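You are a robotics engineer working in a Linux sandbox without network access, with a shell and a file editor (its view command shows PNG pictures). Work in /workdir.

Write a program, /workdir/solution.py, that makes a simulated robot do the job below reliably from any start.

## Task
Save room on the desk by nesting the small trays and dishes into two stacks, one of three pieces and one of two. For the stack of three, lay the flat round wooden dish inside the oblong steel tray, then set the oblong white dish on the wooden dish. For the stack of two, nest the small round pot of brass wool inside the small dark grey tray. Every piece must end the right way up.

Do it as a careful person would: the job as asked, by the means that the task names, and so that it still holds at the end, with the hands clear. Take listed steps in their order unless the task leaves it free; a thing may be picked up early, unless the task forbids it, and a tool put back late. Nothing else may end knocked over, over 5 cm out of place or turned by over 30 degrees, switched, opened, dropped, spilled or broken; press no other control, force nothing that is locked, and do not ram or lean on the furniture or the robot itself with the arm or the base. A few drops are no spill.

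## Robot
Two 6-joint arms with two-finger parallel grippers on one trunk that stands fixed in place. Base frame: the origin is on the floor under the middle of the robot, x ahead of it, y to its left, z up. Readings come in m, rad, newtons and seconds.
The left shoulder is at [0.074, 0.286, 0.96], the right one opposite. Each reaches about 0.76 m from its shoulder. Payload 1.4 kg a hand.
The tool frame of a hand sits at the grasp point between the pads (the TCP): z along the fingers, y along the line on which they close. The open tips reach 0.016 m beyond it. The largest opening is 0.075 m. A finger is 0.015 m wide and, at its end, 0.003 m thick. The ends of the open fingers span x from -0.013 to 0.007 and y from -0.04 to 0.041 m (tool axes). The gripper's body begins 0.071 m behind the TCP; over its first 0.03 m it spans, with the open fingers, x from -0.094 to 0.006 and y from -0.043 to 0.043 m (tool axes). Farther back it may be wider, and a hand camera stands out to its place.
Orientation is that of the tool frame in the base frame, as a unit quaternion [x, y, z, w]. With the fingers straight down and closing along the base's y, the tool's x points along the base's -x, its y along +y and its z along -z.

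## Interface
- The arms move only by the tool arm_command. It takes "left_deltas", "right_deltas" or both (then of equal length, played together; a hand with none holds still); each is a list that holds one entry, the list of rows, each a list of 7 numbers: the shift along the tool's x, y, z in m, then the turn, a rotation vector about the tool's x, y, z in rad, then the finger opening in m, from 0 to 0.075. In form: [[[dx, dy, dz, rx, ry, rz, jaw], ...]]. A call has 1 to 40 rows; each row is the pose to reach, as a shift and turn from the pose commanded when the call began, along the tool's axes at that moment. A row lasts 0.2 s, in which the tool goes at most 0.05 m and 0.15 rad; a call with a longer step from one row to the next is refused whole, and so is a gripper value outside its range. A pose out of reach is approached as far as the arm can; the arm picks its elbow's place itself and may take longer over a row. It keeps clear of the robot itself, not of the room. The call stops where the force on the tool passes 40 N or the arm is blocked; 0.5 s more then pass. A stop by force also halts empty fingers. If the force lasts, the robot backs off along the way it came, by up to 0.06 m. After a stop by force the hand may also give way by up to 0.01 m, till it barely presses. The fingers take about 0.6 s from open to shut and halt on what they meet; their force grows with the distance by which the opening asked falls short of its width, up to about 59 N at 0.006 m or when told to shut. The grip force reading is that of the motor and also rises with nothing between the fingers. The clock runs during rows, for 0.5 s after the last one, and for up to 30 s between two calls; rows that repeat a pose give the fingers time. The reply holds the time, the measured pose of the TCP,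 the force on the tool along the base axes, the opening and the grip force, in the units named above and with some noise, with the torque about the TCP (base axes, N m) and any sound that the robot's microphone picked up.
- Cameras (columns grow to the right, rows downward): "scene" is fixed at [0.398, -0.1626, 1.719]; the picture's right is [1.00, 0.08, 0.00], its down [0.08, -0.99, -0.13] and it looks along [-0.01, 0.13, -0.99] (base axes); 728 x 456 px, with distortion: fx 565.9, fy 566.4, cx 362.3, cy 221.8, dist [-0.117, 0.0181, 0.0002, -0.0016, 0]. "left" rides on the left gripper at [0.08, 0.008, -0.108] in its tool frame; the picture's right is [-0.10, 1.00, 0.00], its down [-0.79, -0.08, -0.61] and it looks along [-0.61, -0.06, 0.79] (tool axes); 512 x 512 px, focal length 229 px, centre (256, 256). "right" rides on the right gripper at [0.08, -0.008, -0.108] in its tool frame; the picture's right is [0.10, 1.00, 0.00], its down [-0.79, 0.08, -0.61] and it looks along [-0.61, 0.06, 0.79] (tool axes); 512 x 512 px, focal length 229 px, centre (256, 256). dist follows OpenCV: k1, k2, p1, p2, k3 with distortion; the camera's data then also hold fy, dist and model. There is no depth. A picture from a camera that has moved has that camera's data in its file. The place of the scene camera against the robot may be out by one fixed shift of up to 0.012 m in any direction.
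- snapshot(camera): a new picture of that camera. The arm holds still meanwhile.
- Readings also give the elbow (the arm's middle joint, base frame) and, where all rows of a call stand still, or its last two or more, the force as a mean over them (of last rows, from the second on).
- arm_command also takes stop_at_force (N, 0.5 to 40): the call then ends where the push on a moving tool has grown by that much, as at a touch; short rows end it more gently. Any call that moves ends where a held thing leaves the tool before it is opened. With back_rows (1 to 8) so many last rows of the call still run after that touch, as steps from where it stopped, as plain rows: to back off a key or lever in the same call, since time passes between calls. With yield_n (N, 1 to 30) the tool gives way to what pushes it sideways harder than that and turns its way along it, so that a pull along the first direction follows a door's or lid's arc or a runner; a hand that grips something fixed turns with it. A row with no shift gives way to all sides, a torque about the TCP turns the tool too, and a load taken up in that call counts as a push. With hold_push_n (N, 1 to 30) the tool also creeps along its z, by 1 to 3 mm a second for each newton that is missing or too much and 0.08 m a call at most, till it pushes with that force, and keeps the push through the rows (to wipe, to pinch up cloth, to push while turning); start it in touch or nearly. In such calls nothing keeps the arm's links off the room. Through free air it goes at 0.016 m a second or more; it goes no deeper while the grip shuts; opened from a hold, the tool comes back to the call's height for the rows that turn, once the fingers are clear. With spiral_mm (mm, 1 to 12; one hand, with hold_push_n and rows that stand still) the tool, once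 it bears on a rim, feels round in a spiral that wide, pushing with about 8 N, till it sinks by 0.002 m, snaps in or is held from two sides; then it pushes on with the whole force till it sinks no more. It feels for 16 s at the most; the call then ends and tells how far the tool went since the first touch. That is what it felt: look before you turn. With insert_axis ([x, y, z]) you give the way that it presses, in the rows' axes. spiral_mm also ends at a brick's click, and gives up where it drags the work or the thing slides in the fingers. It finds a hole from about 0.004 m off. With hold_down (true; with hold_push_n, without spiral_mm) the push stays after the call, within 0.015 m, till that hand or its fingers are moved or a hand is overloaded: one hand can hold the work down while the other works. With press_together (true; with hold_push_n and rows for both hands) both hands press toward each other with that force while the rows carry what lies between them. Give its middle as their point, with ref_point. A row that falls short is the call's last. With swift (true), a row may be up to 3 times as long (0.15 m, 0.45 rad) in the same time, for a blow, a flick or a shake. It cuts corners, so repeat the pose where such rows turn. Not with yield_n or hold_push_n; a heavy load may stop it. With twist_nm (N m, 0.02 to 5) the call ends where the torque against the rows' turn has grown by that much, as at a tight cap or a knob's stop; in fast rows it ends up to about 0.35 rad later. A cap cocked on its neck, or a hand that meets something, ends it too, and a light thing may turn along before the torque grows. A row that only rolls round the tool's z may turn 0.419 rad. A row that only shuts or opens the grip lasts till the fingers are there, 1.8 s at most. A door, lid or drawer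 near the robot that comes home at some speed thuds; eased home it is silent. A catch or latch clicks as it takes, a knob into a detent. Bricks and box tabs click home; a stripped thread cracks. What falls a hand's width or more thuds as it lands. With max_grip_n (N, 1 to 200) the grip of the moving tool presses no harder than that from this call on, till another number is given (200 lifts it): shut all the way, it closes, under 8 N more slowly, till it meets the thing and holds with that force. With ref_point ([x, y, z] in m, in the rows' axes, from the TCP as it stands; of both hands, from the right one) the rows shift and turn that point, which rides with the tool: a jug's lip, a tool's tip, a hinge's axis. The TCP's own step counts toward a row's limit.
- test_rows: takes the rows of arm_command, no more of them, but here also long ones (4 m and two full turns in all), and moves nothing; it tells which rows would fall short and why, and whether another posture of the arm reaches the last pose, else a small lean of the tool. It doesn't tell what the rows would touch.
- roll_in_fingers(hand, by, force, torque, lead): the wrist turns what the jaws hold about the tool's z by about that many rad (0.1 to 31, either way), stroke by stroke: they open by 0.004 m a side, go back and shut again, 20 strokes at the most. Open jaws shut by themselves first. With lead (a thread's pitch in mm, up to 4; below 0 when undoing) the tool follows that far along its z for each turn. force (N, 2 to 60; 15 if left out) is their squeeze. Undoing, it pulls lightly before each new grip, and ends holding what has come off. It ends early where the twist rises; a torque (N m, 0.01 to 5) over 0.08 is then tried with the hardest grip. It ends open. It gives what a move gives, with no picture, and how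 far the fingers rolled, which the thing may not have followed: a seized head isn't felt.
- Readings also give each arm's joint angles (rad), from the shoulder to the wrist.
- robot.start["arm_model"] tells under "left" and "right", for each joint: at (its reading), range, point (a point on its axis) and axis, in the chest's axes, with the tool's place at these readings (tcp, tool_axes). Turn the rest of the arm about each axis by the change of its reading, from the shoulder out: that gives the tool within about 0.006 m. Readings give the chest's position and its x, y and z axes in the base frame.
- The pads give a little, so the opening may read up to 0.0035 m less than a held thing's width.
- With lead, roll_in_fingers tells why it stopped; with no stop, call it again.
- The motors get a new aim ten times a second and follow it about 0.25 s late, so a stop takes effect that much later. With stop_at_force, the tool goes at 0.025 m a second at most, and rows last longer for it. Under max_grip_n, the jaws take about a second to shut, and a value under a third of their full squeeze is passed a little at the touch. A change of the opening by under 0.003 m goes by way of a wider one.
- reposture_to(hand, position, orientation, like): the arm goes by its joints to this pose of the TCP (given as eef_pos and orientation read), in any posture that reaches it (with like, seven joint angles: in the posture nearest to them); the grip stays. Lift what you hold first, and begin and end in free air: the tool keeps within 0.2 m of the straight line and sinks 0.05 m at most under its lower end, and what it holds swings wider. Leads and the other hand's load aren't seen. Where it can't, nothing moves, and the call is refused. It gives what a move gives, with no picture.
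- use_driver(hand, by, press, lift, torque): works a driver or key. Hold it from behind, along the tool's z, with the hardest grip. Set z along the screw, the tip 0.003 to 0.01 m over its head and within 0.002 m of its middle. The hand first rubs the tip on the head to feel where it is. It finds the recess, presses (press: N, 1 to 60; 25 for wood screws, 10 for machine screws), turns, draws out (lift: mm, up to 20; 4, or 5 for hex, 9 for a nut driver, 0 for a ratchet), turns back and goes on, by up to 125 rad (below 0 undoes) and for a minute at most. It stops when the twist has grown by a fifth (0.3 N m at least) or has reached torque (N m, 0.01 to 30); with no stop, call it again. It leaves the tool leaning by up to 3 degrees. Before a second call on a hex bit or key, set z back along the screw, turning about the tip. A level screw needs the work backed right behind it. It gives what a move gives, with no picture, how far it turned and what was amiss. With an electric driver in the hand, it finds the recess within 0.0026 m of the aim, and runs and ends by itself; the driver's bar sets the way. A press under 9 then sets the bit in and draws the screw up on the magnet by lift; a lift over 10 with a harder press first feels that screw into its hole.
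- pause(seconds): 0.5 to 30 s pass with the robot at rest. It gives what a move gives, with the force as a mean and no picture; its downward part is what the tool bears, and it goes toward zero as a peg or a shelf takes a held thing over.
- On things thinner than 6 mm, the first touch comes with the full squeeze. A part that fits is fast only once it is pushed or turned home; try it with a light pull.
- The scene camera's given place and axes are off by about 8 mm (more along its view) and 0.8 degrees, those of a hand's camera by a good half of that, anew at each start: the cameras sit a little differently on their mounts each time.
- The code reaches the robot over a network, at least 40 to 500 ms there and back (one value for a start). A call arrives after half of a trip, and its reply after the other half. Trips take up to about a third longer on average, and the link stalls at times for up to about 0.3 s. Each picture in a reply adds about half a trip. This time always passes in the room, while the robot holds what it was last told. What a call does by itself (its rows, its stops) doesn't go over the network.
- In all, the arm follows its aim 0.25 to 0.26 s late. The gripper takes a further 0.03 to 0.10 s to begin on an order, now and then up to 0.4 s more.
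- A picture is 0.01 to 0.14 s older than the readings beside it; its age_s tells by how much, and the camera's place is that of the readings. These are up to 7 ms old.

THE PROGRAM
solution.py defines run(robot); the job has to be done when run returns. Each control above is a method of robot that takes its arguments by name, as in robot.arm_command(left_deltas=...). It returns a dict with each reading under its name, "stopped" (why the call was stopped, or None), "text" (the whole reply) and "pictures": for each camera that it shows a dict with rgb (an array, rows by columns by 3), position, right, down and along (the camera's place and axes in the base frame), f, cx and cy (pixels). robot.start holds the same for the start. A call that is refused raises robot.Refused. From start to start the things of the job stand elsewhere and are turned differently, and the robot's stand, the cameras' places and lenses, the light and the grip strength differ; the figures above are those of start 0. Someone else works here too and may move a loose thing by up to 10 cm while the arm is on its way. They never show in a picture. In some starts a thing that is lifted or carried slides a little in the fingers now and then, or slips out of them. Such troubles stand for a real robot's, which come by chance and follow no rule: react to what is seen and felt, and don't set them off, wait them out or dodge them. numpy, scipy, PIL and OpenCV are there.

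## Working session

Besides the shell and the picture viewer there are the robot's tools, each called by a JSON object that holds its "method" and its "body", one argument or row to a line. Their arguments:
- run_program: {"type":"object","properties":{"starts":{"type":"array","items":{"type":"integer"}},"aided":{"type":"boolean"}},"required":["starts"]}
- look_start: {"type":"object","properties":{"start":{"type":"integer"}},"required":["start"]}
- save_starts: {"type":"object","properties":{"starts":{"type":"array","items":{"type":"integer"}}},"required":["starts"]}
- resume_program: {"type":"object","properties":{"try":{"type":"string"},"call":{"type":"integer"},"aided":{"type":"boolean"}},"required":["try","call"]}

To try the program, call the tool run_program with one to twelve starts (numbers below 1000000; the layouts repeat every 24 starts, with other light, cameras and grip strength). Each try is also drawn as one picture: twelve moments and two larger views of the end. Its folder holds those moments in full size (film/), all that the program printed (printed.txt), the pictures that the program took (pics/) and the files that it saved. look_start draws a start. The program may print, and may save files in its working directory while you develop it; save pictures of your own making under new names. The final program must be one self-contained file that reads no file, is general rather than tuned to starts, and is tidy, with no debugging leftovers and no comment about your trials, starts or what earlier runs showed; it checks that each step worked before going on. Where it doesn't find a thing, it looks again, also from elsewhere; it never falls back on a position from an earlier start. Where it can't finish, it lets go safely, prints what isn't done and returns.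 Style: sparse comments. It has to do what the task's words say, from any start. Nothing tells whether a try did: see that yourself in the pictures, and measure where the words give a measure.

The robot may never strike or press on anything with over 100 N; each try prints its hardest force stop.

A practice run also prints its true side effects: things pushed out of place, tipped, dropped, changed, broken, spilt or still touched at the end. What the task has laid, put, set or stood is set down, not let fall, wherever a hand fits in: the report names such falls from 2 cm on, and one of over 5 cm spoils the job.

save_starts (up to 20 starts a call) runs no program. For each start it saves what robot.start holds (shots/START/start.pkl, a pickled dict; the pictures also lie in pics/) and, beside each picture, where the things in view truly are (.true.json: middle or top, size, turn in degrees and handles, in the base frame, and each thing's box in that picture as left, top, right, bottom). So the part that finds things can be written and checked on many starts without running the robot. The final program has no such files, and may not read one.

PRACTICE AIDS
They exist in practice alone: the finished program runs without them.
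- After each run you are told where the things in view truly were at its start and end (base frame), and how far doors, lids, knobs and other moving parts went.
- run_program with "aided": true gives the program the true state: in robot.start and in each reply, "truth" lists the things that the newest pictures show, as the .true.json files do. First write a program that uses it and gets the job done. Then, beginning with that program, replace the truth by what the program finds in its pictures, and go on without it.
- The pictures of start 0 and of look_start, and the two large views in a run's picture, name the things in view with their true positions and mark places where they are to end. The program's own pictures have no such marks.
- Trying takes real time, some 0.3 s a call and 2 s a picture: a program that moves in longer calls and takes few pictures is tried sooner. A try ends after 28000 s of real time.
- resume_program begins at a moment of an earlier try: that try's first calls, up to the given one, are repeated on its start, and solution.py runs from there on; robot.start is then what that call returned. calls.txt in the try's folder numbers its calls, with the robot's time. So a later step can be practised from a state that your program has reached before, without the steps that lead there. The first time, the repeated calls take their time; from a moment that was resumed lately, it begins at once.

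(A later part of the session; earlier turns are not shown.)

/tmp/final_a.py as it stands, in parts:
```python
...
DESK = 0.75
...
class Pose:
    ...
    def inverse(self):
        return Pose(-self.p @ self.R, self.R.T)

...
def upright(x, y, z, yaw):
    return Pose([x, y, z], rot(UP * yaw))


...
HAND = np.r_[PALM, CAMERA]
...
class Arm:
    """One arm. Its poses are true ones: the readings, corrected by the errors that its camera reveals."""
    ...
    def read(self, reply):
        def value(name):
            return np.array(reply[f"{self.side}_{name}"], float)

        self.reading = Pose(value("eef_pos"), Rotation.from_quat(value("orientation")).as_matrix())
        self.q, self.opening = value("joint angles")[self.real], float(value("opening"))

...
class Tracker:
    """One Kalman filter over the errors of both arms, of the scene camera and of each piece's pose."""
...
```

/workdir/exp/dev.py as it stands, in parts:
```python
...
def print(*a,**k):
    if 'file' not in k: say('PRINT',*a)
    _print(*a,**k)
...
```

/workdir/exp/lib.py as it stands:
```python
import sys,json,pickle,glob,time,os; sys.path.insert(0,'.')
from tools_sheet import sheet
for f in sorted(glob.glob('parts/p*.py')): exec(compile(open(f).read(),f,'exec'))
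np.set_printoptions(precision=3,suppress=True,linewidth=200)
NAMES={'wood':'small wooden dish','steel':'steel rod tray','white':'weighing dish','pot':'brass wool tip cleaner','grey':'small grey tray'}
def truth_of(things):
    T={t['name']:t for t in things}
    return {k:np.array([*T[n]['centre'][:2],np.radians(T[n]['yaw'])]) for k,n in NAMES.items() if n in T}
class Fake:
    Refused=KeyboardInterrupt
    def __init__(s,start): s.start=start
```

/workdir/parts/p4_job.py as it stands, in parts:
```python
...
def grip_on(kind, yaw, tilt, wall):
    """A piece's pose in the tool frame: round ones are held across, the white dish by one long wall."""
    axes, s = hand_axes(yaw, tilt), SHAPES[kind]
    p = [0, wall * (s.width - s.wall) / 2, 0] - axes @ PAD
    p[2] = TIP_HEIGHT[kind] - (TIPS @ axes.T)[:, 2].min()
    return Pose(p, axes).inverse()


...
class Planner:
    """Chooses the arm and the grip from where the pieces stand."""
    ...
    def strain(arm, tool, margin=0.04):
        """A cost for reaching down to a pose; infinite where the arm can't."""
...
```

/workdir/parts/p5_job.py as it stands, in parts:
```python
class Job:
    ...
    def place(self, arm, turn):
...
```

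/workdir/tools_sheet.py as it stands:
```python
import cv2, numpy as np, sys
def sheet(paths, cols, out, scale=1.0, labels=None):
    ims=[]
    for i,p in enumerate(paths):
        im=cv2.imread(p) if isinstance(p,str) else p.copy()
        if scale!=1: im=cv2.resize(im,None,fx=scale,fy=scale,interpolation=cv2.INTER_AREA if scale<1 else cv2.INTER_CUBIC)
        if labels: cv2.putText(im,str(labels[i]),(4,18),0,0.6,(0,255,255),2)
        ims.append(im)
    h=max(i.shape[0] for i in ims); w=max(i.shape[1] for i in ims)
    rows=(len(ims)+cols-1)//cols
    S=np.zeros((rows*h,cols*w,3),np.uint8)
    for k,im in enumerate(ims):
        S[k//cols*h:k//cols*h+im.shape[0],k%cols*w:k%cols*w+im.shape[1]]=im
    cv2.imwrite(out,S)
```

```bash
cd /workdir && cat parts/p5*.py && cat exp/pull.py && cat exp/dev.py
```

```text
class Job:
    def __init__(self, robot):
        self.arms = {side: Arm(robot, side) for side in PARKED}
        self.tracker = Tracker(robot, self.arms)
        self.planner = Planner(self.arms, self.tracker)
        self.troubles = (Setback, robot.Refused)
        self.done, self.tries = set(), Counter()
        self.refuge = self.dropped = None

    @staticmethod
    def park(arm):
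        if np.linalg.norm(arm.pose.p - PARKED[arm.side].p) > 0.05:
            arm.move(PARKED[arm.side], step=0.04)

    def in_tray_axes(self, kind):
        return levelled(self.tracker.pose(STEPS[kind])).inverse() @ self.tracker.pose(kind)

    def over_tray(self, kind, margin=0.0):
        known = kind in self.tracker.poses and STEPS[kind] in self.tracker.poses
        return known and outline_distance(STEPS[kind], *self.in_tray_axes(kind).p[:2]) < margin

    def seated(self, kind, slack=0.0):
        pose, tray = self.in_tray_axes(kind), STEPS[kind]
        allowed = 0.033 if self.tries[kind] >= TRIES - 2 else 0.01 if self.tracker.holder(kind) else 0.013
        if np.hypot(*pose.p[:2]) > allowed + slack:
            return False
        if is_round(kind):
            inside = outline_distance(tray, *outline(kind, pose)[0].T[:2]).max() < slack - 0.0015
            return inside and pose.p[2] < FLOOR + 0.005 + slack and pose.lean < 0.14 + 20 * slack
        low, high = sorted((pose.place(np.array([[x, -0.03, 0], [x, 0.03, 0]])) for x in (-0.055, 0.055)),
                           key=lambda end: end[:, 2].sum())
        inside = outline_distance(tray, low[:, 0], low[:, 1]).max() < slack and abs(pose.p[1]) < 0.007 + slack
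        return inside and low[:, 2].max() < 0.0145 + slack and high[:, 2].min() > 0.0145 - slack

    def locate(self, kinds, watched=()):
        """Find pieces from above, else with the hand cameras; those not found are forgotten."""
        seen = self.tracker.look("scene", watched, kinds)
        for side, x, y in VANTAGES:
            missing = [kind for kind in kinds if kind not in seen]
            if missing:
                for kind in missing:
                    self.tracker.poses.pop(kind, None)
                self.arms[side].move(Pose([x, y, DESK + 0.17], hand_axes(0, 0.4)), step=0.04)
                seen += self.tracker.look(side, sought=missing)
                self.park(self.arms[side])
        return seen

    def survey(self):
        """Find the pieces with the arms out of the way, and reopen steps whose piece has since been moved."""
        tracker = self.tracker
        for arm in self.arms.values():
            self.park(arm)
        if self.dropped:
            tracker.seek("scene", tracker.view("scene"), self.dropped)
            self.dropped = None
        if not self.over_tray("white", margin=0.025):
            self.locate(["pot", "white", "steel", "grey"])
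        elif "steel" not in self.locate(["pot", "white", "grey"], ["steel"]) and "white" in self.done:
            if "white" in tracker.poses and shifted("steel", tracker.pose("steel"), tracker.pose("white")):
                tracker.put("steel", levelled(tracker.pose("white")), Tracker.SLID)
        covered = "wood" in self.done and self.over_tray("white", margin=0.025)
        if covered:
            tracker.poses.pop("wood", None)
        else:
            self.locate(["wood"])
        self.done = {kind for kind in self.done
                     if (kind == "wood" and covered) or (self.over_tray(kind) and self.seated(kind, slack=0.002))}

    def sight(self, arm, watched=(), sought=()):
        """Look with a hand's camera, and once more after a moment if a sought piece does not show."""
        seen = self.tracker.look(arm.side, watched, sought)
        if set(sought) - set(seen):
            arm.wait()
            seen = self.tracker.look(arm.side, watched, sought)
        return seen

    def find(self, arm, kind):
        if kind not in self.sight(arm, sought=[kind]):
            raise Setback(f"the {SHAPES[kind].name} is not in sight")
        return self.tracker.pose(kind)

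    def missing(self, arm, kind):
        """Whether a piece is not between the fingers; seen edge-on, it may show by its colour only."""
        return kind not in self.sight(arm, [kind]) and not self.tracker.colour_shows(kind)

    def approach(self, kind, plan):
        """Bring the open fingers to their grip; False if the piece is moved meanwhile."""
        arm, planned = plan.arm, self.tracker.pose(kind)

        def grasp():
            return self.tracker.pose(kind) @ plan.grip.inverse()

        for distance, arm.jaw in ((0.08, OPEN), (0.04, jaw_for(kind))):
            arm.move(backed(grasp(), distance))
            if shifted(kind, planned, self.find(arm, kind)):
                return False
        for _ in range(4):
            arm.settle(backed(grasp(), 0.022), sideways=0.002)
            arm.descend(grasp())
            if self.missing(arm, kind) or shifted(kind, planned, self.tracker.pose(kind)):
                return False
            miss = arm.pose.twist_to(grasp())
            across = miss[:3] @ arm.pose.R[:, 1]
            along = np.linalg.norm(miss[:2] - across * arm.pose.R[:2, 1])
            if abs(across) < 0.004 and along < 0.003 and miss[2] > -0.0045:
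                return True
        raise Setback(f"the fingers do not get round the {SHAPES[kind].name}")

    def pick(self, kind, plan):
        arm = plan.arm
        for _ in range(5):
            arm.jaw = OPEN
            arm.move(backed(self.tracker.pose(kind) @ plan.grip.inverse(), 0.15))
            self.find(arm, kind)
            plan = self.planner.best_plan(kind, [arm], spot=plan.spot)
            if not plan.arm:
                raise Setback(f"the {SHAPES[kind].name} is out of the {arm.side} arm's reach")
            self.planner.tried[plan.style] += 1
            if self.approach(kind, plan):
                break
            self.planner.tried[plan.style] -= 1
            arm.move(backed(arm.pose, np.clip(DESK + 0.1 - arm.pose.p[2], 0, 0.1)))
        else:
            raise Setback(f"the {SHAPES[kind].name} does not stay in place")
        self.tracker.handled.add(kind)
        arm.set_jaw(0.0)
        if not holds(arm, kind):
            raise Setback(f"the fingers did not close on the {SHAPES[kind].name}")
        arm.held, arm.grip = kind, arm.pose.inverse() @ self.tracker.pose(kind)
        self.refuge = self.planner.refuge(arm)

    def pull_nearer(self, kind):
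        """Slide a flat piece that is too far off to grip toward the robot."""
        stroke = self.planner.best_stroke(kind, self.arms.values())
        arm = stroke.arm
        for distance, arm.jaw in ((0.15, OPEN), (0.08, 0.0), (0.04, 0.0)):
            arm.move(backed(stroke.start, distance))
            self.find(arm, kind)
            stroke = self.planner.best_stroke(kind, [arm])
        arm.settle(backed(stroke.start, 0.015), sideways=0.003)
        for tool in (stroke.start, stroke.end):
            arm.move(tool.raised(-0.011), step=0.005, free=False)
        arm.move(backed(arm.pose, 0.08), step=0.01)
        self.let_go(arm)

    def watch(self, arm, *others, sought=()):
        """Look at the held piece, which may have slid in the fingers; round ones show in the opening as well."""
        kind = arm.held
        if not holds(arm, kind):
            raise Setback(f"the {SHAPES[kind].name} slipped")
        seen = self.sight(arm, [kind, *others], sought)
        if kind not in seen and not is_round(kind):
            raise Setback(f"the {SHAPES[kind].name} does not sit in the fingers as it should")
        return seen

    def lift(self, arm, goal):
        """Raise the held piece till it clears the way to a goal; returns the height of its underside."""
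        height = self.planner.carry_height(arm.held, goal)
        for _ in range(5):
            short = height - hull(arm.held, self.tracker.pose(arm.held))[:, 2].min()
            if short < 0.004:
                return height
            arm.move(arm.pose.raised(short), step=0.01)
        raise Setback(f"the {SHAPES[arm.held].name} does not come up")

    def above(self, arm, seat):
        """Lift the held piece, and give the tool's pose that brings it over a seat at that height."""
        return seat.raised(self.lift(arm, seat) - hull(arm.held, seat)[:, 2].min()) @ arm.grip.inverse()

    def set_down(self, arm, seat):
        arm.move(self.above(arm, seat))
        self.tracker.look(arm.side, [arm.held])
        arm.descend(seat @ arm.grip.inverse())
        self.let_go(arm)

    def carry(self, arm):
        """Bring the held piece to where the hand camera sees its tray; returns its turn against the tray."""
        kind, tray = arm.held, STEPS[arm.held]
        contents = ["wood"] if kind == "white" else []
        if contents and "wood" not in self.tracker.poses:
            self.tracker.put("wood", self.tracker.pose(tray).raised(FLOOR), Tracker.SLID)
        self.lift(arm, self.tracker.pose(tray))
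        self.watch(arm)
        for _ in range(5):
            cost, turn = self.planner.best_turn(arm, kind, arm.grip, margin=0.01)
            if cost == np.inf:
                raise Setback(f"the {SHAPES[tray].name} is out of reach with this grip")
            expected, tool = self.tracker.pose(tray), self.above(arm, self.planner.seat(kind, arm.grip, turn))
            if kind == "white":
                views = [beside(tool, aside * np.sign(arm.grip.p[1])) for aside in (0.06, -0.075, 0.03, 0)]
                tool = next((view for view in views if self.planner.strain(arm, view, 0.01) < 1), tool)
            arm.move(tool)
            seen = self.watch(arm, sought=contents + [tray])
            if tray not in seen and tray not in self.tracker.look("scene", sought=[tray]):
                del self.tracker.poses[tray]
                raise Setback(f"the {SHAPES[tray].name} is not in sight")
            if not shifted(tray, expected, self.tracker.pose(tray)):
                if contents and "wood" in seen and not self.seated("wood", slack=0.002):
                    raise Setback("the wooden dish has left the middle of its tray")
                return turn
        raise Setback(f"the {SHAPES[tray].name} does not stay in place")

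    def place(self, arm, turn):
        kind, tray = arm.held, STEPS[arm.held]
        rim = DESK + SHAPES[tray].height - hull(kind, self.planner.seat(kind, arm.grip, turn))[:, 2].min()

        def tool(above):
            return self.planner.seat(kind, arm.grip, turn).raised(above) @ arm.grip.inverse()

        def lined_up():
            miss = self.tracker.pose(kind).twist_to(self.planner.seat(kind, arm.grip, turn))
            return np.hypot(*miss[:2]) < 0.003 and np.abs(miss[3:] * [1, 1, kind == "white"]).max() < 0.035

        for _ in range(3):
            if kind == "white":
                arm.move(tool(rim + 0.012), step=0.02)
                self.watch(arm, tray)
            for _ in range(4):
                arm.settle(tool(rim + 0.007), sideways=0.002)
                self.watch(arm, tray)
                if lined_up():
                    break
            if kind == "white":
                arm.move(tool(0.006), step=0.005, free=False)
                self.watch(arm, tray)
            arm.descend(tool(0), near=0.0025 if is_round(kind) else 0.001, press=0.004)
            self.watch(arm, tray)
            if self.seated(kind):
                return
            arm.move(arm.pose.raised(max(tool(rim + 0.01).p[2] - arm.pose.p[2], 0.005)), step=0.007)
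        raise Setback(f"the {SHAPES[kind].name} does not go into the {SHAPES[tray].name}")

    def let_go(self, arm):
        """Open just enough to come free, rise, and open fully; what stays on the fingers is taken down again."""
        if arm.held:
            self.tracker.put(arm.held, self.tracker.pose(arm.held), Tracker.LOOSE)
            arm.held = None
        start, gap = arm.pose, min(arm.opening + 0.005, OPEN) if arm.jaw == 0 else arm.jaw
        for narrower in (0, 0.001, 0.002):
            arm.set_jaw(gap - narrower)
            if start.p[2] < DESK + 0.07:
                arm.move(start.raised(0.03), step=0.006)
            arm.set_jaw(OPEN)
            if arm.opening > OPEN - 0.004:
                break
            arm.descend(start)
        if arm.pose.p[2] < DESK + 0.11:
            arm.move(backed(arm.pose, 0.055))

    def check(self, arm, kind):
        """Look at a piece in its tray from two sides, and note its step as done if it sits well."""
        def sighted():
            return kind in self.tracker.look(arm.side, [kind, STEPS[kind]])

        sightings = sighted()
        views = [beside(arm.pose, aside) for aside in (0.05, -0.05)]
        for view in sorted(views, key=lambda view: self.planner.strain(arm, view)):
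            if sightings < 2 and self.planner.strain(arm, view, 0.0) < np.inf:
                arm.move(view)
                sightings += sighted()
        if sightings and self.seated(kind):
            self.done.add(kind)
        return kind in self.done

    def nest(self, kind):
        for needed in (kind, STEPS[kind]):
            if needed not in self.tracker.poses:
                raise Setback(f"the {SHAPES[needed].name} is nowhere in sight")
        plan = self.planner.choose(kind)
        arm = plan.arm
        if not arm and kind == "wood" and not self.over_tray(kind):
            return self.pull_nearer(kind)
        if not arm:
            raise Setback(f"neither arm can take the {SHAPES[kind].name} to its tray")
        if self.over_tray(kind):
            self.tracker.put(kind, self.tracker.pose(kind), Tracker.LOOSE)
            arm.move(backed(self.tracker.pose(kind) @ plan.grip.inverse(), 0.1))
            if self.check(arm, kind):
                return
        self.pick(kind, plan)
        if plan.spot:
            turn = self.planner.best_turn(arm, kind, arm.grip, plan.spot, margin=0.01)[1]
            return self.set_down(arm, self.planner.seat(kind, arm.grip, turn, plan.spot))
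        self.place(arm, self.carry(arm))
        self.let_go(arm)
        if not self.check(arm, kind):
            raise Setback(f"the {SHAPES[kind].name} does not sit well")

    def recover(self):
        """Put a held piece back down, and lift the hands clear."""
        for arm in self.arms.values():
            with suppress(*self.troubles):
                if arm.held and arm.opening > HELD_WIDTH[arm.held][0] / 2:
                    self.set_down(arm, self.refuge)
            self.dropped = arm.held or self.dropped
            with suppress(*self.troubles):
                if arm.jaw < OPEN or arm.pose.p[2] < DESK + 0.11:
                    self.let_go(arm)

    def next_step(self):
        return next((kind for kind in STEPS if kind not in self.done and self.tries[kind] < TRIES
                     and (kind != "white" or "wood" in self.done)), None)


def run(robot):
    job = Job(robot)
    for _ in range(len(STEPS) * TRIES + 4):
        try:
            job.survey()
            kind = job.next_step()
            if kind is None:
                break
            job.tries[kind] += 1
            job.nest(kind)
        except job.troubles as trouble:
            print(f"Setback: {trouble}.")
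            job.recover()
    for kind, tray in STEPS.items():
        if kind not in job.done:
            print(f"Not done: the {SHAPES[kind].name} is not nested in the {SHAPES[tray].name}.")
    if len(job.done) == len(STEPS):
        print("Both stacks are done.")

_wrap(Planner,'best_stroke',lambda k,pl,*a: say('PLAN stroke %.2f tilt %.0f roll %.2f'%(k.cost,180-np.degrees(k.start.lean),k.start.R[2,1])))
def push_out(job,to):
    arm=job.arms['right']; tr=job.tracker
    def at(r,tilt):
        d=tr.pose('wood').p-arm.points[0]; h=np.arctan2(d[1],d[0]); axes=hand_axes(h,tilt)
        return Pose(np.r_[arm.points[0][:2]+r*np.array([np.cos(h),np.sin(h)]),DESK+0.0]-min(TIPS@axes.T,key=lambda t:t[2]),axes)
    r0=lambda: np.linalg.norm((tr.pose('wood').p-arm.points[0])[:2])
    for d in (0.15,0.06): arm.move(backed(at(r0()-0.04,0.75),d)); job.find(arm,'wood')
    arm.set_jaw(0.022); a,b=at(r0()-0.04,0.75),at(to-0.026,0.83)
    arm.descend(a); arm.move(b.raised(-0.004),step=0.005,free=False); arm.move(backed(arm.pose,0.08)); job.let_go(arm); job.survey(); say('PRINT pushed to r %.3f'%r0())
def _run(robot):
    global ROLLS
    job=Job(robot); job.survey()
    for roll in (0,90,-90,60):
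        push_out(job,0.69); ROLLS=np.radians([roll])
        try: job.pull_nearer('wood')
        except Setback as e: print(e); job.recover()
        job.survey(); say('PRINT pulled',roll)


# ---- development wrapper ----
import pickle, os, time, traceback
NAMES={'wood':'small wooden dish','steel':'steel rod tray','white':'weighing dish','pot':'brass wool tip cleaner','grey':'small grey tray'}
DEV=dict(n=0,calls=[],truth={},quality={},view=None,rgb=None,last=None)
def say(*a): print('%3d'%DEV['n'],*a,file=open('say.txt','a'))
def mm(v): return '('+','.join('%.1f'%(x*1e3) for x in v)+')'
def dg(v): return '('+','.join('%.1f'%np.degrees(x) for x in v)+')'
class Recorder:
    def __init__(s,robot): s.robot=robot; s.start=robot.start; s.Refused=robot.Refused; s.note(robot.start)
    def note(s,r):
        if r.get('pictures'):
            DEV['truth']={k:t for t in r.get('truth',[]) for k,n in NAMES.items() if t['name']==n}
            for k,t in DEV['truth'].items():
                o=DEV.setdefault('old',{}).setdefault(k,t); d=np.subtract(t['centre'],o['centre']); y=wrap(t['yaw']-o['yaw'],360)
                held='job' in DEV and (DEV['job'].tracker.holder(k) or k in DEV.get('was',()))
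                if held: DEV['old'][k]=t
                elif np.linalg.norm(d)>0.0025 or (abs(y)>2 and not is_round(k)): say('MOVED',k,mm(d),'%.0f'%y,'T',t['tilt']); DEV['old'][k]=t
    def __getattr__(s,name):
        def call(**kw):
            r=getattr(s.robot,name)(**kw); DEV['n']+=1; DEV['calls'].append((name,kw,r)); s.note(r)
            if name=='snapshot': DEV['rgb']=r['pictures'][kw['camera']]['rgb']
            if name=='arm_command':
                DEV['last']=r
                if r['stopped']: say('STOPPED',r['stopped'])
                for k in r:
                    if 'sound' in k or 'short' in k or 'hear' in k: say('NOTE',k,r[k])
            return r
        return call
def _wrap(cls,name,after=None,before=None):
    f=getattr(cls,name)
    def g(*a,**k):
        if before: before(*a,**k)
        r=f(*a,**k)
        if after: after(r,*a,**k)
        return r
    setattr(cls,name,g)
def _moved(r,arm,target,*a,**k):
    m=target.twist_to(arm.pose); L=DEV['last']
    say('  move',arm.side[0],'to',mm(target.p-UP*DESK),'err',mm(m[:3]),dg(m[3:]),'e%.2f'%arm.q[2],'F',L[arm.side+'_force'],'open %.1f'%(arm.opening*1e3),'' if k.get('free',True) else 'contact')
_wrap(Arm,'move',_moved)
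_wrap(Arm,'set_jaw',lambda r,arm,o,*a,**k: say('  jaw',arm.side[0],'%.1f'%(o*1e3),'-> %.1f'%(arm.opening*1e3),DEV['last'][arm.side+'_finger_force'],'F',DEV['last'][arm.side+'_force'],'z %.1f'%((arm.pose.p[2]-DESK)*1e3)))
_wrap(Tracker,'view',lambda r,*a: (DEV.update(view=r),DEV['quality'].clear()))
_wrap(Tracker,'absorb',lambda r,tr,c,v,res: DEV['quality'].update(res.quality))
def _looked(seen,tr,camera,watched=(),sought=()):
    wanted=list(watched)+list(sought)
    v=DEV['view']; im=(255*(DEV['rgb'][...,::-1]/255.)**0.7).astype('uint8'); im=cv2.resize(im,None,fx=2,fy=2,interpolation=cv2.INTER_CUBIC)
    for k in tr.poses:
        P=outline(k,tr.pose(k),v.pose.p)[0]
        if ((P-v.pose.p)@v.pose.R[:,2]).min()>0.02:
            for u in (v.project(P)+0.5)*2-0.5:
                if np.abs(u).max()<3000: cv2.circle(im,np.round(u).astype(int),1,(0,255,0) if k in seen else (0,0,255),-1)
    cv2.imwrite('v%03d_%s.jpg'%(DEV['n'],camera[0]),im)
    out=[]
    for k in SHAPES:
        t=DEV['truth'].get(k)
        if k in seen and (k in wanted or tr.holder(k) or tr.pose(k).p[2]>DESK+0.001):
            p=tr.pose(k); s='%s q%.2f z%.1f l%.1f'%(k,DEV['quality'].get(k,0),(p.p[2]-DESK)*1e3,np.degrees(p.lean))
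            if t: s+=' e'+mm(p.place(UP*SHAPES[k].height/2)-t['centre'])+('' if is_round(k) else '%.1f'%np.degrees(wrap(p.yaw-np.radians(t['yaw']),np.pi)))+' T%s'%t['tilt']
            if tr.holder(k): s+=' grip'+mm(tr.holder(k).grip.p)
            out.append(s)
        elif k in seen: out.append(k)
        elif k in wanted: out.append(k+' MISSING')
    say('look',camera[0],'|'.join(out))
def _pre(tr,camera,watched=(),sought=()):
    P=lambda p: None if p is None else (p.p.copy(),p.R.copy())
    DEV.setdefault('looks',[]).append(dict(n=DEV['n']+1,camera=camera,watched=list(watched),sought=list(sought),handled=set(tr.handled),cov=tr.cov.copy(),scene=tr.scene_error.copy(),poses={k:P(p) for k,p in tr.poses.items()},
        arms={s:dict(q=x.q,opening=x.opening,held=x.held,travel=x.travel,error=x.error.copy(),reading=P(x.reading),grip=P(x.grip),mount=P(x.mount)) for s,x in tr.arms.items()}))
_wrap(Tracker,'look',_looked,_pre)
def _plan(p,pl,kind,arms,piece=None,spot=None):
    say('PLAN',kind,'from spot' if piece else 'to spot '+mm(spot.p[:2]) if spot else '',*((p.arm.side,'tilt %.0f'%np.degrees(p.style[2]),'family',p.style[3],'cost %.2f'%p.cost) if p.arm else ['NONE']))
_wrap(Planner,'best_plan',_plan)
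def _seated(r,job,kind,slack=0):
    if slack and r: return
    p=job.in_tray_axes(kind); T=DEV['truth']; s=''
    if kind in T and STEPS[kind] in T:
        a,b=T[kind],T[STEPS[kind]]; s='true '+mm(upright(*b['centre'][:2],DESK,np.radians(b['yaw'])).inverse().place(np.array(a['centre'])-UP*SHAPES[kind].height/2))+' tilt %s'%a['tilt']
    say('SEATED' if r else 'UNSEATED',kind,mm(p.p),dg(p.R[2,:2]),'' if is_round(kind) else 'yaw %.1f'%np.degrees(wrap(p.yaw,np.pi)),s)
_wrap(Job,'seated',_seated)
def _sought(r,tr,camera,view,kind,seen=()):
    if kind in tr.handled:
        t=DEV['truth'].get(kind); p=tr.poses.get(kind)
        say('SEEK',camera[0],kind,*(['q%.2f z%.1f l%.0f'%(DEV['quality'][kind],(p.p[2]-DESK)*1e3,np.degrees(p.lean)),'e'+mm(p.place(UP*SHAPES[kind].height/2)-t['centre'])+' T%s'%t['tilt'] if t else ''] if r else ['none', 'T%s'%t['tilt'] if t else 'unseen']))
_wrap(Tracker,'seek',_sought)
_wrap(Job,'__init__',lambda r,job,*a: DEV.update(job=job))
_print=print
def print(*a,**k):
    if 'file' not in k: say('PRINT',*a)
    _print(*a,**k)
_run=run
def run(robot):
    try: _run(Recorder(robot))
    except Exception: say(traceback.format_exc()); print(traceback.format_exc()[-300:])
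    finally: pickle.dump(dict(start=robot.start,calls=DEV['calls'],looks=DEV.get('looks')),open('rec.pkl','wb'))
```

```bash
cd /workdir && cat parts/p0*.py parts/p2*.py
```

```text
"""Nest the wooden dish and the white dish in the steel tray, and the brass wool pot in the grey tray."""
from collections import Counter, namedtuple
from contextlib import suppress
from itertools import product

import cv2
import numpy as np
from scipy.linalg import block_diag
from scipy.optimize import linprog
from scipy.spatial.transform import Rotation

DESK = 0.75
FLOOR = 0.004  # of a tray, above the desk
UP = np.array([0.0, 0.0, 1.0])
OPEN = 0.075
EDGE_NOISE, COLOUR_BLEED = 1.5, 0.5  # pixels
ROUNDING = 0.002

Shape = namedtuple("Shape", "name length width corner height wall")
SHAPES = {
    "wood": Shape("wooden dish", 0.057, 0.057, 0.0285, 0.007, 0.0),
    "pot": Shape("brass wool pot", 0.056, 0.056, 0.028, 0.020, 0.002),
    "white": Shape("white dish", 0.125, 0.070, 0.013, 0.014, 0.003),
    "steel": Shape("steel tray", 0.130, 0.085, 0.007, 0.020, 0.003),
    "grey": Shape("grey tray", 0.085, 0.075, 0.006, 0.014, 0.003),
}


class Setback(Exception):
    """A step did not work out; the job goes on from a fresh look."""


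def rot(vector):
    return Rotation.from_rotvec(vector).as_matrix()


def rotvec(matrix):
    return Rotation.from_matrix(matrix).as_rotvec()


def nearest_rotation(matrix):
    u, _, vt = np.linalg.svd(matrix)
    return u @ vt


def ramp(value, low, high):
    return np.clip((value - low) / (high - low), 0, 1)


def wrap(angle, period=2 * np.pi):
    return (angle + period / 2) % period - period / 2


class Pose:
    def __init__(self, p, R):
        self.p, self.R = np.array(p, float), R

    def __matmul__(self, other):
        return Pose(self.place(other.p), self.R @ other.R)

    def place(self, points):
        return points @ self.R.T + self.p

    def inverse(self):
        return Pose(-self.p @ self.R, self.R.T)

    def moved(self, twist):
        return Pose(self.p + twist[:3], rot(twist[3:]) @ self.R)

    def raised(self, height):
        return Pose(self.p + height * UP, self.R)

    def twist_to(self, other):
        return np.r_[other.p - self.p, rotvec(other.R @ self.R.T)]

    @property
    def yaw(self):
        return np.arctan2(self.R[1, 0], self.R[0, 0])

    @property
    def lean(self):
        return np.arccos(np.clip(self.R[2, 2], -1, 1))


def upright(x, y, z, yaw):
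    return Pose([x, y, z], rot(UP * yaw))


def levelled(pose):
    return upright(*pose.p[:2], DESK, pose.yaw)


def twist_at(offset):
    """Maps a twist about a point to the same twist about a point this far from it."""
    return np.block([[np.eye(3), np.cross(np.eye(3), -offset)], [np.zeros((3, 3)), np.eye(3)]])


def is_round(kind):
    return SHAPES[kind].length == SHAPES[kind].width


def outline_distance(kind, x, y):
    """Signed distance from a piece's outline, in its own axes."""
    s = SHAPES[kind]
    a, b = np.abs(x) - s.length / 2 + s.corner, np.abs(y) - s.width / 2 + s.corner
    return np.hypot(np.maximum(a, 0), np.maximum(b, 0)) + np.minimum(np.maximum(a, b), 0) - s.corner


def rim_of(s):
    a, b = s.length / 2 - s.corner, s.width / 2 - s.corner
    points, normals = [], []
    for quarter, (half, other) in enumerate([(a, b), (b, a)] * 2):
        count = int(round(2 * other / 0.004))
        side = [(half, other * ((2 * i + 1) / count - 1), 0.0) for i in range(count)]
        count = max(2, int(round(s.corner * np.pi / 2 / 0.003)))
        side += [(half, other, (i + 0.5) / count * np.pi / 2) for i in range(count)]
        x, y, angle = np.array(side).T
        normal, turn = np.c_[np.cos(angle), np.sin(angle), 0 * angle], rot(UP * quarter * np.pi / 2)
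        points.append((np.c_[x, y, 0 * x + s.height] + s.corner * normal) @ turn.T)
        normals.append(normal @ turn.T)
    return np.concatenate(points), np.concatenate(normals)


RIMS = {kind: rim_of(shape) for kind, shape in SHAPES.items()}


def outline(kind, pose, eye=None):
    """Points of a piece's visible outline and their outward normals; its pose is that of its underside."""
    points, normals = RIMS[kind][0].copy(), RIMS[kind][1]
    if eye is not None and not SHAPES[kind].wall:
        points[((pose.inverse().place(eye) - points) * normals).sum(1) > 0, 2] = ROUNDING
    return pose.place(points), normals @ pose.R.T


def hull(kind, pose):
    return pose.place(np.r_[RIMS[kind][0], RIMS[kind][0] * [1, 1, 0]])


# One finger in tool axes, with y counted outward from its inner face.
FINGER_EDGES = (((0.006, 0.0020, 0.016), (0.006, 0.0071, -0.0123), 8),
                ((0.006, 0.0071, -0.0123), (0.006, 0.0187, -0.04), 16),
                ((0.006, 0.0004, 0.016), (-0.0073, 0.0004, 0.016), 2),
                ((-0.0073, 0.0004, 0.016), (-0.027, 0.0004, -0.010), 14),
                ((-0.027, 0.0004, -0.010), (-0.0357, 0.0004, -0.025), 6))
FINGER_HULLS = (np.array([[0.006, 0, 0.016], [-0.007, 0, 0.016], [0.006, 0.002, 0.016], [0.006, 0.007, -0.012],
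                          [0.006, 0, -0.06], [-0.06, 0, -0.05]]),
                np.array([[0.006, 0.007, -0.012], [0.006, 0.023, -0.046], [0.006, 0.027, -0.06], [0.006, 0, -0.06],
                          [-0.03, 0, -0.012]]))
PALM = np.array([[x, y, z] for x in (0.008, -0.09) for y in (-0.062, 0.062) for z in (-0.056, -0.1)])
CAMERA = np.array([[0.097, y, -0.095] for y in (-0.03, -0.01, 0.01, 0.03)])
HAND = np.r_[PALM, CAMERA]
TIPS = np.array([[0.006, 0, 0.016], [-0.007, 0, 0.016]])
PAD = np.array([0, 0, 0.012])


def both_fingers(points, opening):
    return [(np.array(points) + [0, opening / 2, 0]) * [1, side, 1] for side in (1, -1)]


def hand_axes(yaw, tilt):
    """Fingers down, then tilted toward the heading yaw; they close across that heading."""
    return rot(UP * yaw) @ rot([0, np.pi - tilt, 0])


def edge_tensor(view):
    gy, gx = np.gradient(cv2.GaussianBlur(view.log, (0, 0), 0.7), axis=(0, 1))
    tensor = np.dstack([(gx * gx).mean(2), (gx * gy).mean(2), (gy * gy).mean(2)])
    return tensor / (tensor[..., :1] + tensor[..., 2:] + 0.04 ** 2)


def find_mount(view, tensor, nominal):
    """The camera's pose in the tool frame, from the open fingers' edges, which stay put in all its pictures."""
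    shares = [(np.arange(n)[:, None] + 0.7) / (n + 0.4) for _, _, n in FINGER_EDGES]
    points, ahead = (np.concatenate(both_fingers(np.concatenate(
        [np.add(a, np.subtract(b, a) * (t + extra)) for (a, b, _), t in zip(FINGER_EDGES, shares)]), OPEN))
        for extra in (0, 0.01))

    def project(local, twist):
        return view.pixels((local - nominal.p - twist[..., None, :3]) @ (rot(twist.reshape(-1, 6)[0, 3:]) @ nominal.R))

    def normals(twist):
        along = project(ahead, twist) - project(points, twist)
        return along[..., ::-1] * [-1, 1] / np.linalg.norm(along, axis=-1, keepdims=True)

    def response(uv, n):
        t = cv2.remap(tensor, uv.astype(np.float32), None, cv2.INTER_LINEAR)
        return t[..., 0] * n[..., 0] ** 2 + 2 * t[..., 1] * n[..., 0] * n[..., 1] + t[..., 2] * n[..., 1] ** 2

    twists = np.stack(np.meshgrid(*[np.arange(-0.015, 0.0151, 0.001)] * 3, 0, 0, 0), -1).reshape(-1, 6)
    twist = twists[np.argmax(response(project(points, twists), normals(twists)).mean(1))]
    stiffness = np.diag(np.repeat([0.005, 0.005], 3) ** -2.0)
    for reach in (3, 2, 1.5, 1.5, 1.5):
        uv, n = project(points, twist), normals(twist)
        shifts = np.arange(-reach - 1, reach + 1.01, 0.25)
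        strength = np.maximum(response(uv[:, None] + n[:, None] * shifts[:, None], n[:, None]), 1e-3)
        strength /= 1.02 - strength
        weight = strength ** 3 * np.exp(-0.5 * (shifts / reach) ** 2)
        miss = weight @ shifts / weight.sum(1)
        rows = np.stack([((project(points, twist + 1e-5 * e) - uv) * n).sum(1) for e in np.eye(6)], 1) * 1e5
        weight = np.minimum(strength.max(1), 1) ** 2 / (0.5 + miss ** 2)
        twist = twist + np.linalg.solve(stiffness + rows.T @ (rows * weight[:, None]),
                                        rows.T @ (weight * miss) - stiffness @ twist)
    return nominal.moved(twist)


class Arm:
    """One arm. Its poses are true ones: the readings, corrected by the errors that its camera reveals."""

    # Six joint offsets, a twist in tool axes and one in base axes.
    ERROR_SPREAD = np.repeat([0.015, 0.015, 0.0015, 0.02, 0.005, 0.035], 3)
    STRAIGHTEST = 0.45
    # Each joint's sag and its play against the motion, each with its growth as the upper arm leans out.
    SLACK = 0.001 * np.array([[0, 0, 3, 0], [0, -15, 11, 12], [-2, 12, 5, 5],
                              [0, -4, 5, 0], [0, 0, 5, 0], [0, 0, 4, 0]])

    def __init__(self, robot, side):
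        self.robot, self.side = robot, side
        model, chest = robot.start["arm_model"][side], np.array(robot.start["chest position"])
        self.real = np.linalg.norm(model["axis"], axis=1) > 0.5
        self.rest, self.limits, self.points, axes = (np.array(model[key])[self.real]
                                                     for key in ("at", "range", "point", "axis"))
        self.points += chest
        self.axes = axes / np.linalg.norm(axes, axis=1, keepdims=True)
        self.rest_pose = Pose(model["tcp"] + chest, nearest_rotation(np.array(model["tool_axes"]).T))
        self.error = np.zeros(len(self.ERROR_SPREAD))
        self.read(robot.start)
        self.aim, self.slack, self.jaw = self.q, self.SLACK.copy(), OPEN
        view = View(robot.start["pictures"][side])
        self.mount = self.nominal_mount = self.reading.inverse() @ view.pose
        self.finger_edges = [edge_tensor(view)]
        self.held, self.grip, self.travel = None, None, 0.0

    def read(self, reply):
        def value(name):
            return np.array(reply[f"{self.side}_{name}"], float)

        self.reading = Pose(value("eef_pos"), Rotation.from_quat(value("orientation")).as_matrix())
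        self.q, self.opening = value("joint angles")[self.real], float(value("opening"))

    def chain(self, q):
        """The tool's pose, and each joint's place and axis."""
        link, points, axes = Pose(np.zeros(3), np.eye(3)), [], []
        for point, axis, turn in zip(self.points, self.axes, rot(self.axes * (q - self.rest)[:, None])):
            points.append(link.place(point))
            axes.append(link.R @ axis)
            link = link @ Pose(point - turn @ point, turn)
        return link @ self.rest_pose, np.array(points), np.array(axes)

    @property
    def tool_offset(self):
        return self.chain(self.q)[0].inverse() @ self.reading @ Pose(self.error[6:9], rot(self.error[9:12]))

    @property
    def pose(self):
        return (self.chain(self.q + self.error[:6])[0] @ self.tool_offset).moved(self.error[12:])

    def error_effect(self):
        """The tool's twist for a change of each error."""
        tool, points, axes = self.chain(self.q + self.error[:6])
        return np.hstack([np.r_[np.cross(axes, tool.p - points).T, axes.T], block_diag(tool.R, tool.R), np.eye(6)])

    def joints_for(self, target, margin=0.0):
        """Joint readings that bring the tool nearest to a pose, and whether it gets there."""
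        goal = target.moved(-self.error[12:]) @ self.tool_offset.inverse()
        low, high = self.limits[:, 0] + margin, self.limits[:, 1] - margin
        low[2] = self.STRAIGHTEST + 2 * margin
        q = self.rest.copy()
        for _ in range(40):
            tool, points, axes = self.chain(q + self.error[:6])
            miss = tool.twist_to(goal) * [1, 1, 1, 0.1, 0.1, 0.1]
            if np.linalg.norm(miss) < 5e-5:
                return q, True
            slope = np.r_[np.cross(axes, tool.p - points).T, 0.1 * axes.T]
            for _ in range(2):
                step = np.linalg.solve(slope.T @ slope + 1e-5 * np.eye(6), slope.T @ miss)
                slope = slope * ~((q <= low) & (step < 0) | (q >= high) & (step > 0))
            before, q = q, np.clip(q + step * 0.5 / max(np.abs(step).max(), 0.5), low, high)
            if np.abs(q - before).max() < 1e-4:
                break
        return q, False

    def send(self, steps):
        rows = [[*step.p, *rotvec(step.R), self.jaw] for step in steps + steps[-1:]]
        reply = self.robot.arm_command(**{self.side + "_deltas": [np.array(rows).tolist()]})
        self.read(reply)
        return reply

    def command(self, steps):
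        reply = self.send(steps)
        trouble = reply["stopped"]
        if not trouble and "out of reach" in reply["text"]:
            trouble, away = "out of reach", np.array([0.4, self.reading.p[1], 1.05]) - self.reading.p
            self.send([upright(*0.02 * away @ self.reading.R / np.linalg.norm(away), 0)])
        if trouble:
            self.aim = self.q
            raise Setback(f"the {self.side} arm was stopped ({trouble})")

    def pace(self, twist, step):
        """The share of a move done at each row; near a straight elbow the hand follows only slow rows."""
        shares, pose = np.linspace(0, 1, 9), self.pose
        elbow = np.array([self.joints_for(pose.moved(twist * share))[0][2] for share in shares])
        even = max(np.linalg.norm(twist[:3]) / step, np.linalg.norm(twist[3:]) / 0.1, 0.1) * shares[1]
        rows = np.r_[0, np.cumsum(np.maximum(even, np.abs(np.diff(1 / np.sin(elbow / 2))) / 0.15))]
        return np.interp(np.linspace(0, rows[-1], int(rows[-1]) + 2), rows, shares)

    def move(self, target, step=0.03, free=True):
        """Go straight to a pose, aiming past it by the joints' sag and play; in free air, learn these."""
        goal = self.joints_for(target)[0]
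        way = np.clip((goal - self.q) / 0.004, -1, 1)
        before, after = ([1, q[1] - 0.7, 0, 0] + np.outer(way, [0, 0, 1, q[1] - 0.7]) for q in (self.q, goal))
        first, aim = self.q + (self.slack * before).sum(1), goal + (self.slack * after).sum(1)
        start, _, axes = self.chain(first)
        twist = start.twist_to(self.chain(aim)[0])
        turn = np.linalg.norm(twist[3:])
        if turn > 1.5 and twist[5] * ((aim - first) @ axes)[2] < 0:
            twist[3:] *= 1 - 2 * np.pi / turn  # the wrist has to go the long way round
        path = [self.chain(q)[0] for q in (self.aim, (self.aim + first) / 2)]
        path += [start.moved(twist * share) for share in self.pace(twist, step)]
        self.travel += np.linalg.norm(twist[:3]) + 0.2 * turn
        for i in range(0, len(path) - 1, 28):
            self.command([path[i].inverse() @ pose for pose in path[i + 1:i + 29]])
        self.aim = aim
        if np.linalg.norm(self.chain(goal)[0].p - self.chain(self.q)[0].p) > 0.03:
            self.aim = self.q
        elif free:
            self.slack += (goal - self.q)[:, None] * after * [0.35, 0.2, 0.2, 0.1]

    def settle(self, target, sideways):
        for _ in range(4):
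            self.move(target, step=0.01)
            miss = self.pose.twist_to(target)
            if np.hypot(*miss[:2]) < sideways and abs(miss[2]) < 0.0055:
                break

    def descend(self, target, near=0.0015, press=0.005):
        """Go down to a pose or onto what lies in the way, aiming deeper where friction holds the arm up."""
        extra = 0.0
        for _ in range(3):
            self.move(target.raised(-extra), step=0.006, free=False)
            short = self.pose.p[2] - target.p[2]
            if short < near or extra >= press:
                break
            extra = min(extra + short, press)

    def set_jaw(self, opening):
        self.jaw = opening
        self.command([upright(0, 0, 0, 0)])

    def wait(self):
        self.read(self.robot.pause(seconds=1.5))

    def view(self):
        view = View(self.robot.snapshot(camera=self.side)["pictures"][self.side])
        if self.opening > OPEN - 0.001 and len(self.finger_edges) < 5:
            self.finger_edges.append(edge_tensor(view))
            self.mount = find_mount(view, np.mean(self.finger_edges, 0), self.nominal_mount)
        view.pose = self.pose @ self.mount
        for part in [PALM] + [f for points in FINGER_HULLS for f in both_fingers(points, self.opening)]:
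            view.free *= view.shadow(self.pose.place(part))
        return view

    def links(self):
        """Rough hulls of the arm, which hide the desk from above."""
        tool, points, _ = self.chain(self.q)
        box = np.array([[x, y, z] for x in (-1, 1) for y in (-1, 1) for z in (-1, 1)])
        bones = [np.r_[a + 0.04 * box, b + 0.04 * box] for a, b in zip(points[1:], points[2:])]
        return bones + [tool.place(box * [0.11, 0.06, 0.055] + [0.01, 0, -0.115]),
                        tool.place(box * [0.03, 0.06, 0.04] + [-0.015, 0, -0.02])]
```

```bash
cd /workdir && cat exp/st.py; ls runs | tail; ls runs/030* ; cat sm.sh tl.sh vs.py
```

```text
exec(open('exp/lib.py').read())
D=pickle.load(open('runs/025_start47/rec.pkl','rb')); rb=Fake(D['start']); arms={s:Arm(rb,s) for s in('left','right')}; tr=Tracker(rb,arms); pl=Planner(arms,tr)
tr.poses={'steel':upright(.53,.091,DESK,np.radians(54)),'white':upright(.346,.104,DESK,np.radians(130)),'pot':upright(.521,-.194,DESK,0),'grey':upright(.597,-.064,DESK,np.radians(-36))}
for r in (0.6,0.62,0.63,0.64,0.65,0.66,0.67,0.684,0.695,0.705,0.715):
    tr.poses['wood']=upright(0.074+r*np.cos(.12),-.286+r*np.sin(.12),DESK,0.3); t=time.time()
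    p=pl.best_plan('wood',list(arms.values()),spot=MIDDLE); s='none' if not p.arm else 'tilt %.0f c%.2f'%(np.degrees(p.style[2]),p.cost)
    try: k=pl.best_stroke('wood',arms.values()); s+=' | stroke %.2f tilt %.0f roll %.2f in %.0f cam %.0f e%.2f'%(k.cost,180-np.degrees(k.start.lean),k.start.R[2,1],np.linalg.norm((k.start.place(TIPS[0])-tr.poses['wood'].p)[:2])*1e3,(k.start.place(HAND)[:,2].min()-DESK)*1e3,k.arm.joints_for(k.start)[0][2])
    except Setback as e: s+=' | '+str(e)
    print(r,s,'%.1fs'%(time.time()-t))
027_start1005
027_start1006
027_start1007
027_start1008
027_start1009
027_start1010
027_start1011
028_start1007
029_start24
030_start24
calls.txt
film
film.png
pics
printed.txt
rec.pkl
say.txt
solution.py
v003_s.jpg
v004_s.jpg
v006_r.jpg
v008_r.jpg
v017_s.jpg
v018_s.jpg
v020_r.jpg
v022_r.jpg
v024_r.jpg
v033_s.jpg
v034_s.jpg
v036_r.jpg
v038_r.jpg
v047_s.jpg
v048_s.jpg
v050_r.jpg
v052_r.jpg
v054_r.jpg
v063_s.jpg
v064_s.jpg
v066_r.jpg
v068_r.jpg
v078_s.jpg
v079_s.jpg
v081_r.jpg
v083_r.jpg
v085_r.jpg
v094_s.jpg
v095_s.jpg
v097_r.jpg
v099_r.jpg
v108_s.jpg
v109_s.jpg
v111_r.jpg
v113_r.jpg
v115_r.jpg
v124_s.jpg
v125_s.jpg
#!/bin/sh
# summary of runs
for d in runs/$1*; do echo "== ${d#runs/}"; grep -E "SEEK|PLAN|SEATED|PRINT|MOVED|STOP|Trace|Error|NOTE" $d/say.txt | awk '/PLAN/{k=$3$4$5$6; if(k==last)next; last=k} / SEATED/{if($3==ls){print; ls=""} else ls=$3; next} {print}' | sed -E 's/ family [0-9]//; s/  */ /g; s/ cost / c/; s/PLAN //; s/SEATED/S/; s/ yaw [-0-9.]*//; s/\) \([^)]*\) true/) true/; s/\.0([,)])/\1/g; s/ tilt / t/g; s/PRINT //' | cut -c1-120 | head -${N:-24} | tr '\n' ';' ; echo; done
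#!/bin/sh
# tl.sh run from to
awk -v a=${2:-0} -v b=${3:-9999} '($1+0>=a && $1+0<=b) || $1 !~ /^[0-9]+$/' $(ls -d runs/$1* | tail -1)/say.txt | sed "s/'name': '[a-z ]*', //g; s/'size': \[[^]]*\], //g; s/, 'box': \[[^]]*\]//g; s/'//g; s/foot_top_z/z/g; s/centre: //g" | cut -c1-${W:-210}
import sys,glob,cv2
sys.path.insert(0,'.')
from tools_sheet import sheet
# usage: vs.py run n n n ... [-c x0,y0,x1,y1] [-k cols] [-s scale]
a=sys.argv[1:]; opt={'-c':'0,200,1024,800','-k':'2','-s':'0.6'}
for k in list(opt):
    if k in a: i=a.index(k); opt[k]=a[i+1]; del a[i:i+2]
x0,y0,x1,y1=map(int,opt['-c'].split(',')); ims=[];lab=[]; run=None
for n in a:
    if ':' in n: run,n=n.split(':')
    f=glob.glob(f'runs/{run}*/v{int(n):03d}_*.jpg')[0]; im=cv2.imread(f)
    ims.append(cv2.resize(im,(x1-x0,y1-y0),interpolation=cv2.INTER_AREA) if f.endswith('_s.jpg') else im[y0:y1,x0:x1]); lab.append(f[5:-4])
sheet(ims,int(opt['-k']),'viz/a.jpg',float(opt['-s']),lab)
```

```bash
cd /workdir && grep -h PRINT runs/030*/say.txt; grep -H "MOVED" runs/02[0-6]*/say.txt | awk '{gsub(/[()]/,"",$4); split($4,a,","); d=sqrt(a[1]^2+a[2]^2); if(d>30) print $1,$3,$4,d}' | head -30
cat > exp/st2.py <<'EOF'
exec(open('exp/lib.py').read())
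D=pickle.load(open('runs/025_start47/rec.pkl','rb')); rb=Fake(D['start']); arms={s:Arm(rb,s) for s in('left','right')}; tr=Tracker(rb,arms); pl=Planner(arms,tr)
arm=arms['right']
for kind in ('wood','pot'):
  for margin in (0.04,0.02,0.0):
    out=[]
    for tilt in (38,42,44,46,48,50,52,55,60):
        best=0
        for r in np.arange(0.62,0.72,0.002):
            piece=upright(0.074+r*np.cos(.12),-.286+r*np.sin(.12),DESK,0.12)
            tool=piece@grip_on(kind,0,np.radians(tilt),0).inverse()
            if pl.strain(arm,tool,margin)<np.inf: best=r
        out.append('%d:%.3f(%.0f)'%(tilt,best,(tool.place(HAND)[:,2].min()-DESK)*1e3))
    print(kind,margin,' '.join(out))
EOF
python exp/st2.py
```

```text
 18 PRINT pushed to r 0.669
 34 PRINT pulled 0
 48 PRINT pushed to r 0.698
 64 PRINT pulled 90
 79 PRINT pushed to r 0.694
 95 PRINT pulled -90
109 PRINT pushed to r 0.697
125 PRINT pulled 60
runs/021_start34/say.txt:175 wood -182.0,132.0,-20.0 224.829
runs/021_start34/say.txt:263 white 156.0,-66.0,-10.0 169.387
runs/021_start34/say.txt:347 pot 88.0,47.0,-28.0 99.7647
runs/021_start37/say.txt:190 white 110.0,-8.0,-22.0 110.291
runs/021_start37/say.txt:273 pot 61.0,-18.0,-34.0 63.6003
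runs/021_start37/say.txt:296 pot 64.0,22.0,-21.0 67.6757
runs/021_start38/say.txt:258 pot 50.0,80.0,-24.0 94.3398
runs/022_start17/say.txt:111 white 140.0,73.0,-17.0 157.889
runs/022_start17/say.txt:166 pot 77.0,59.0,-23.0 97.0052
runs/022_start38/say.txt:159 white 121.0,32.0,-24.0 125.16
runs/022_start39/say.txt:167 white 98.0,-89.0,-14.0 132.382
runs/022_start39/say.txt:228 pot 196.0,2.0,-24.0 196.01
wood 0.04 38:0.630(29) 42:0.646(20) 44:0.654(15) 46:0.662(10) 48:0.000(5) 50:0.000(-0) 52:0.000(-5) 55:0.000(-13) 60:0.000(-25)
wood 0.02 38:0.632(29) 42:0.648(20) 44:0.656(15) 46:0.664(10) 48:0.000(5) 50:0.000(-0) 52:0.000(-5) 55:0.000(-13) 60:0.000(-25)
wood 0.0 38:0.632(29) 42:0.648(20) 44:0.656(15) 46:0.664(10) 48:0.000(5) 50:0.000(-0) 52:0.000(-5) 55:0.000(-13) 60:0.000(-25)
pot 0.04 38:0.628(42) 42:0.644(32) 44:0.652(27) 46:0.660(22) 48:0.668(17) 50:0.676(12) 52:0.684(7) 55:0.000(-0) 60:0.000(-13)
pot 0.02 38:0.630(42) 42:0.646(32) 44:0.654(27) 46:0.662(22) 48:0.670(17) 50:0.678(12) 52:0.684(7) 55:0.000(-0) 60:0.000(-13)
pot 0.0 38:0.630(42) 42:0.648(32) 44:0.656(27) 46:0.664(22) 48:0.672(17) 50:0.678(12) 52:0.686(7) 55:0.000(-0) 60:0.000(-13)
```

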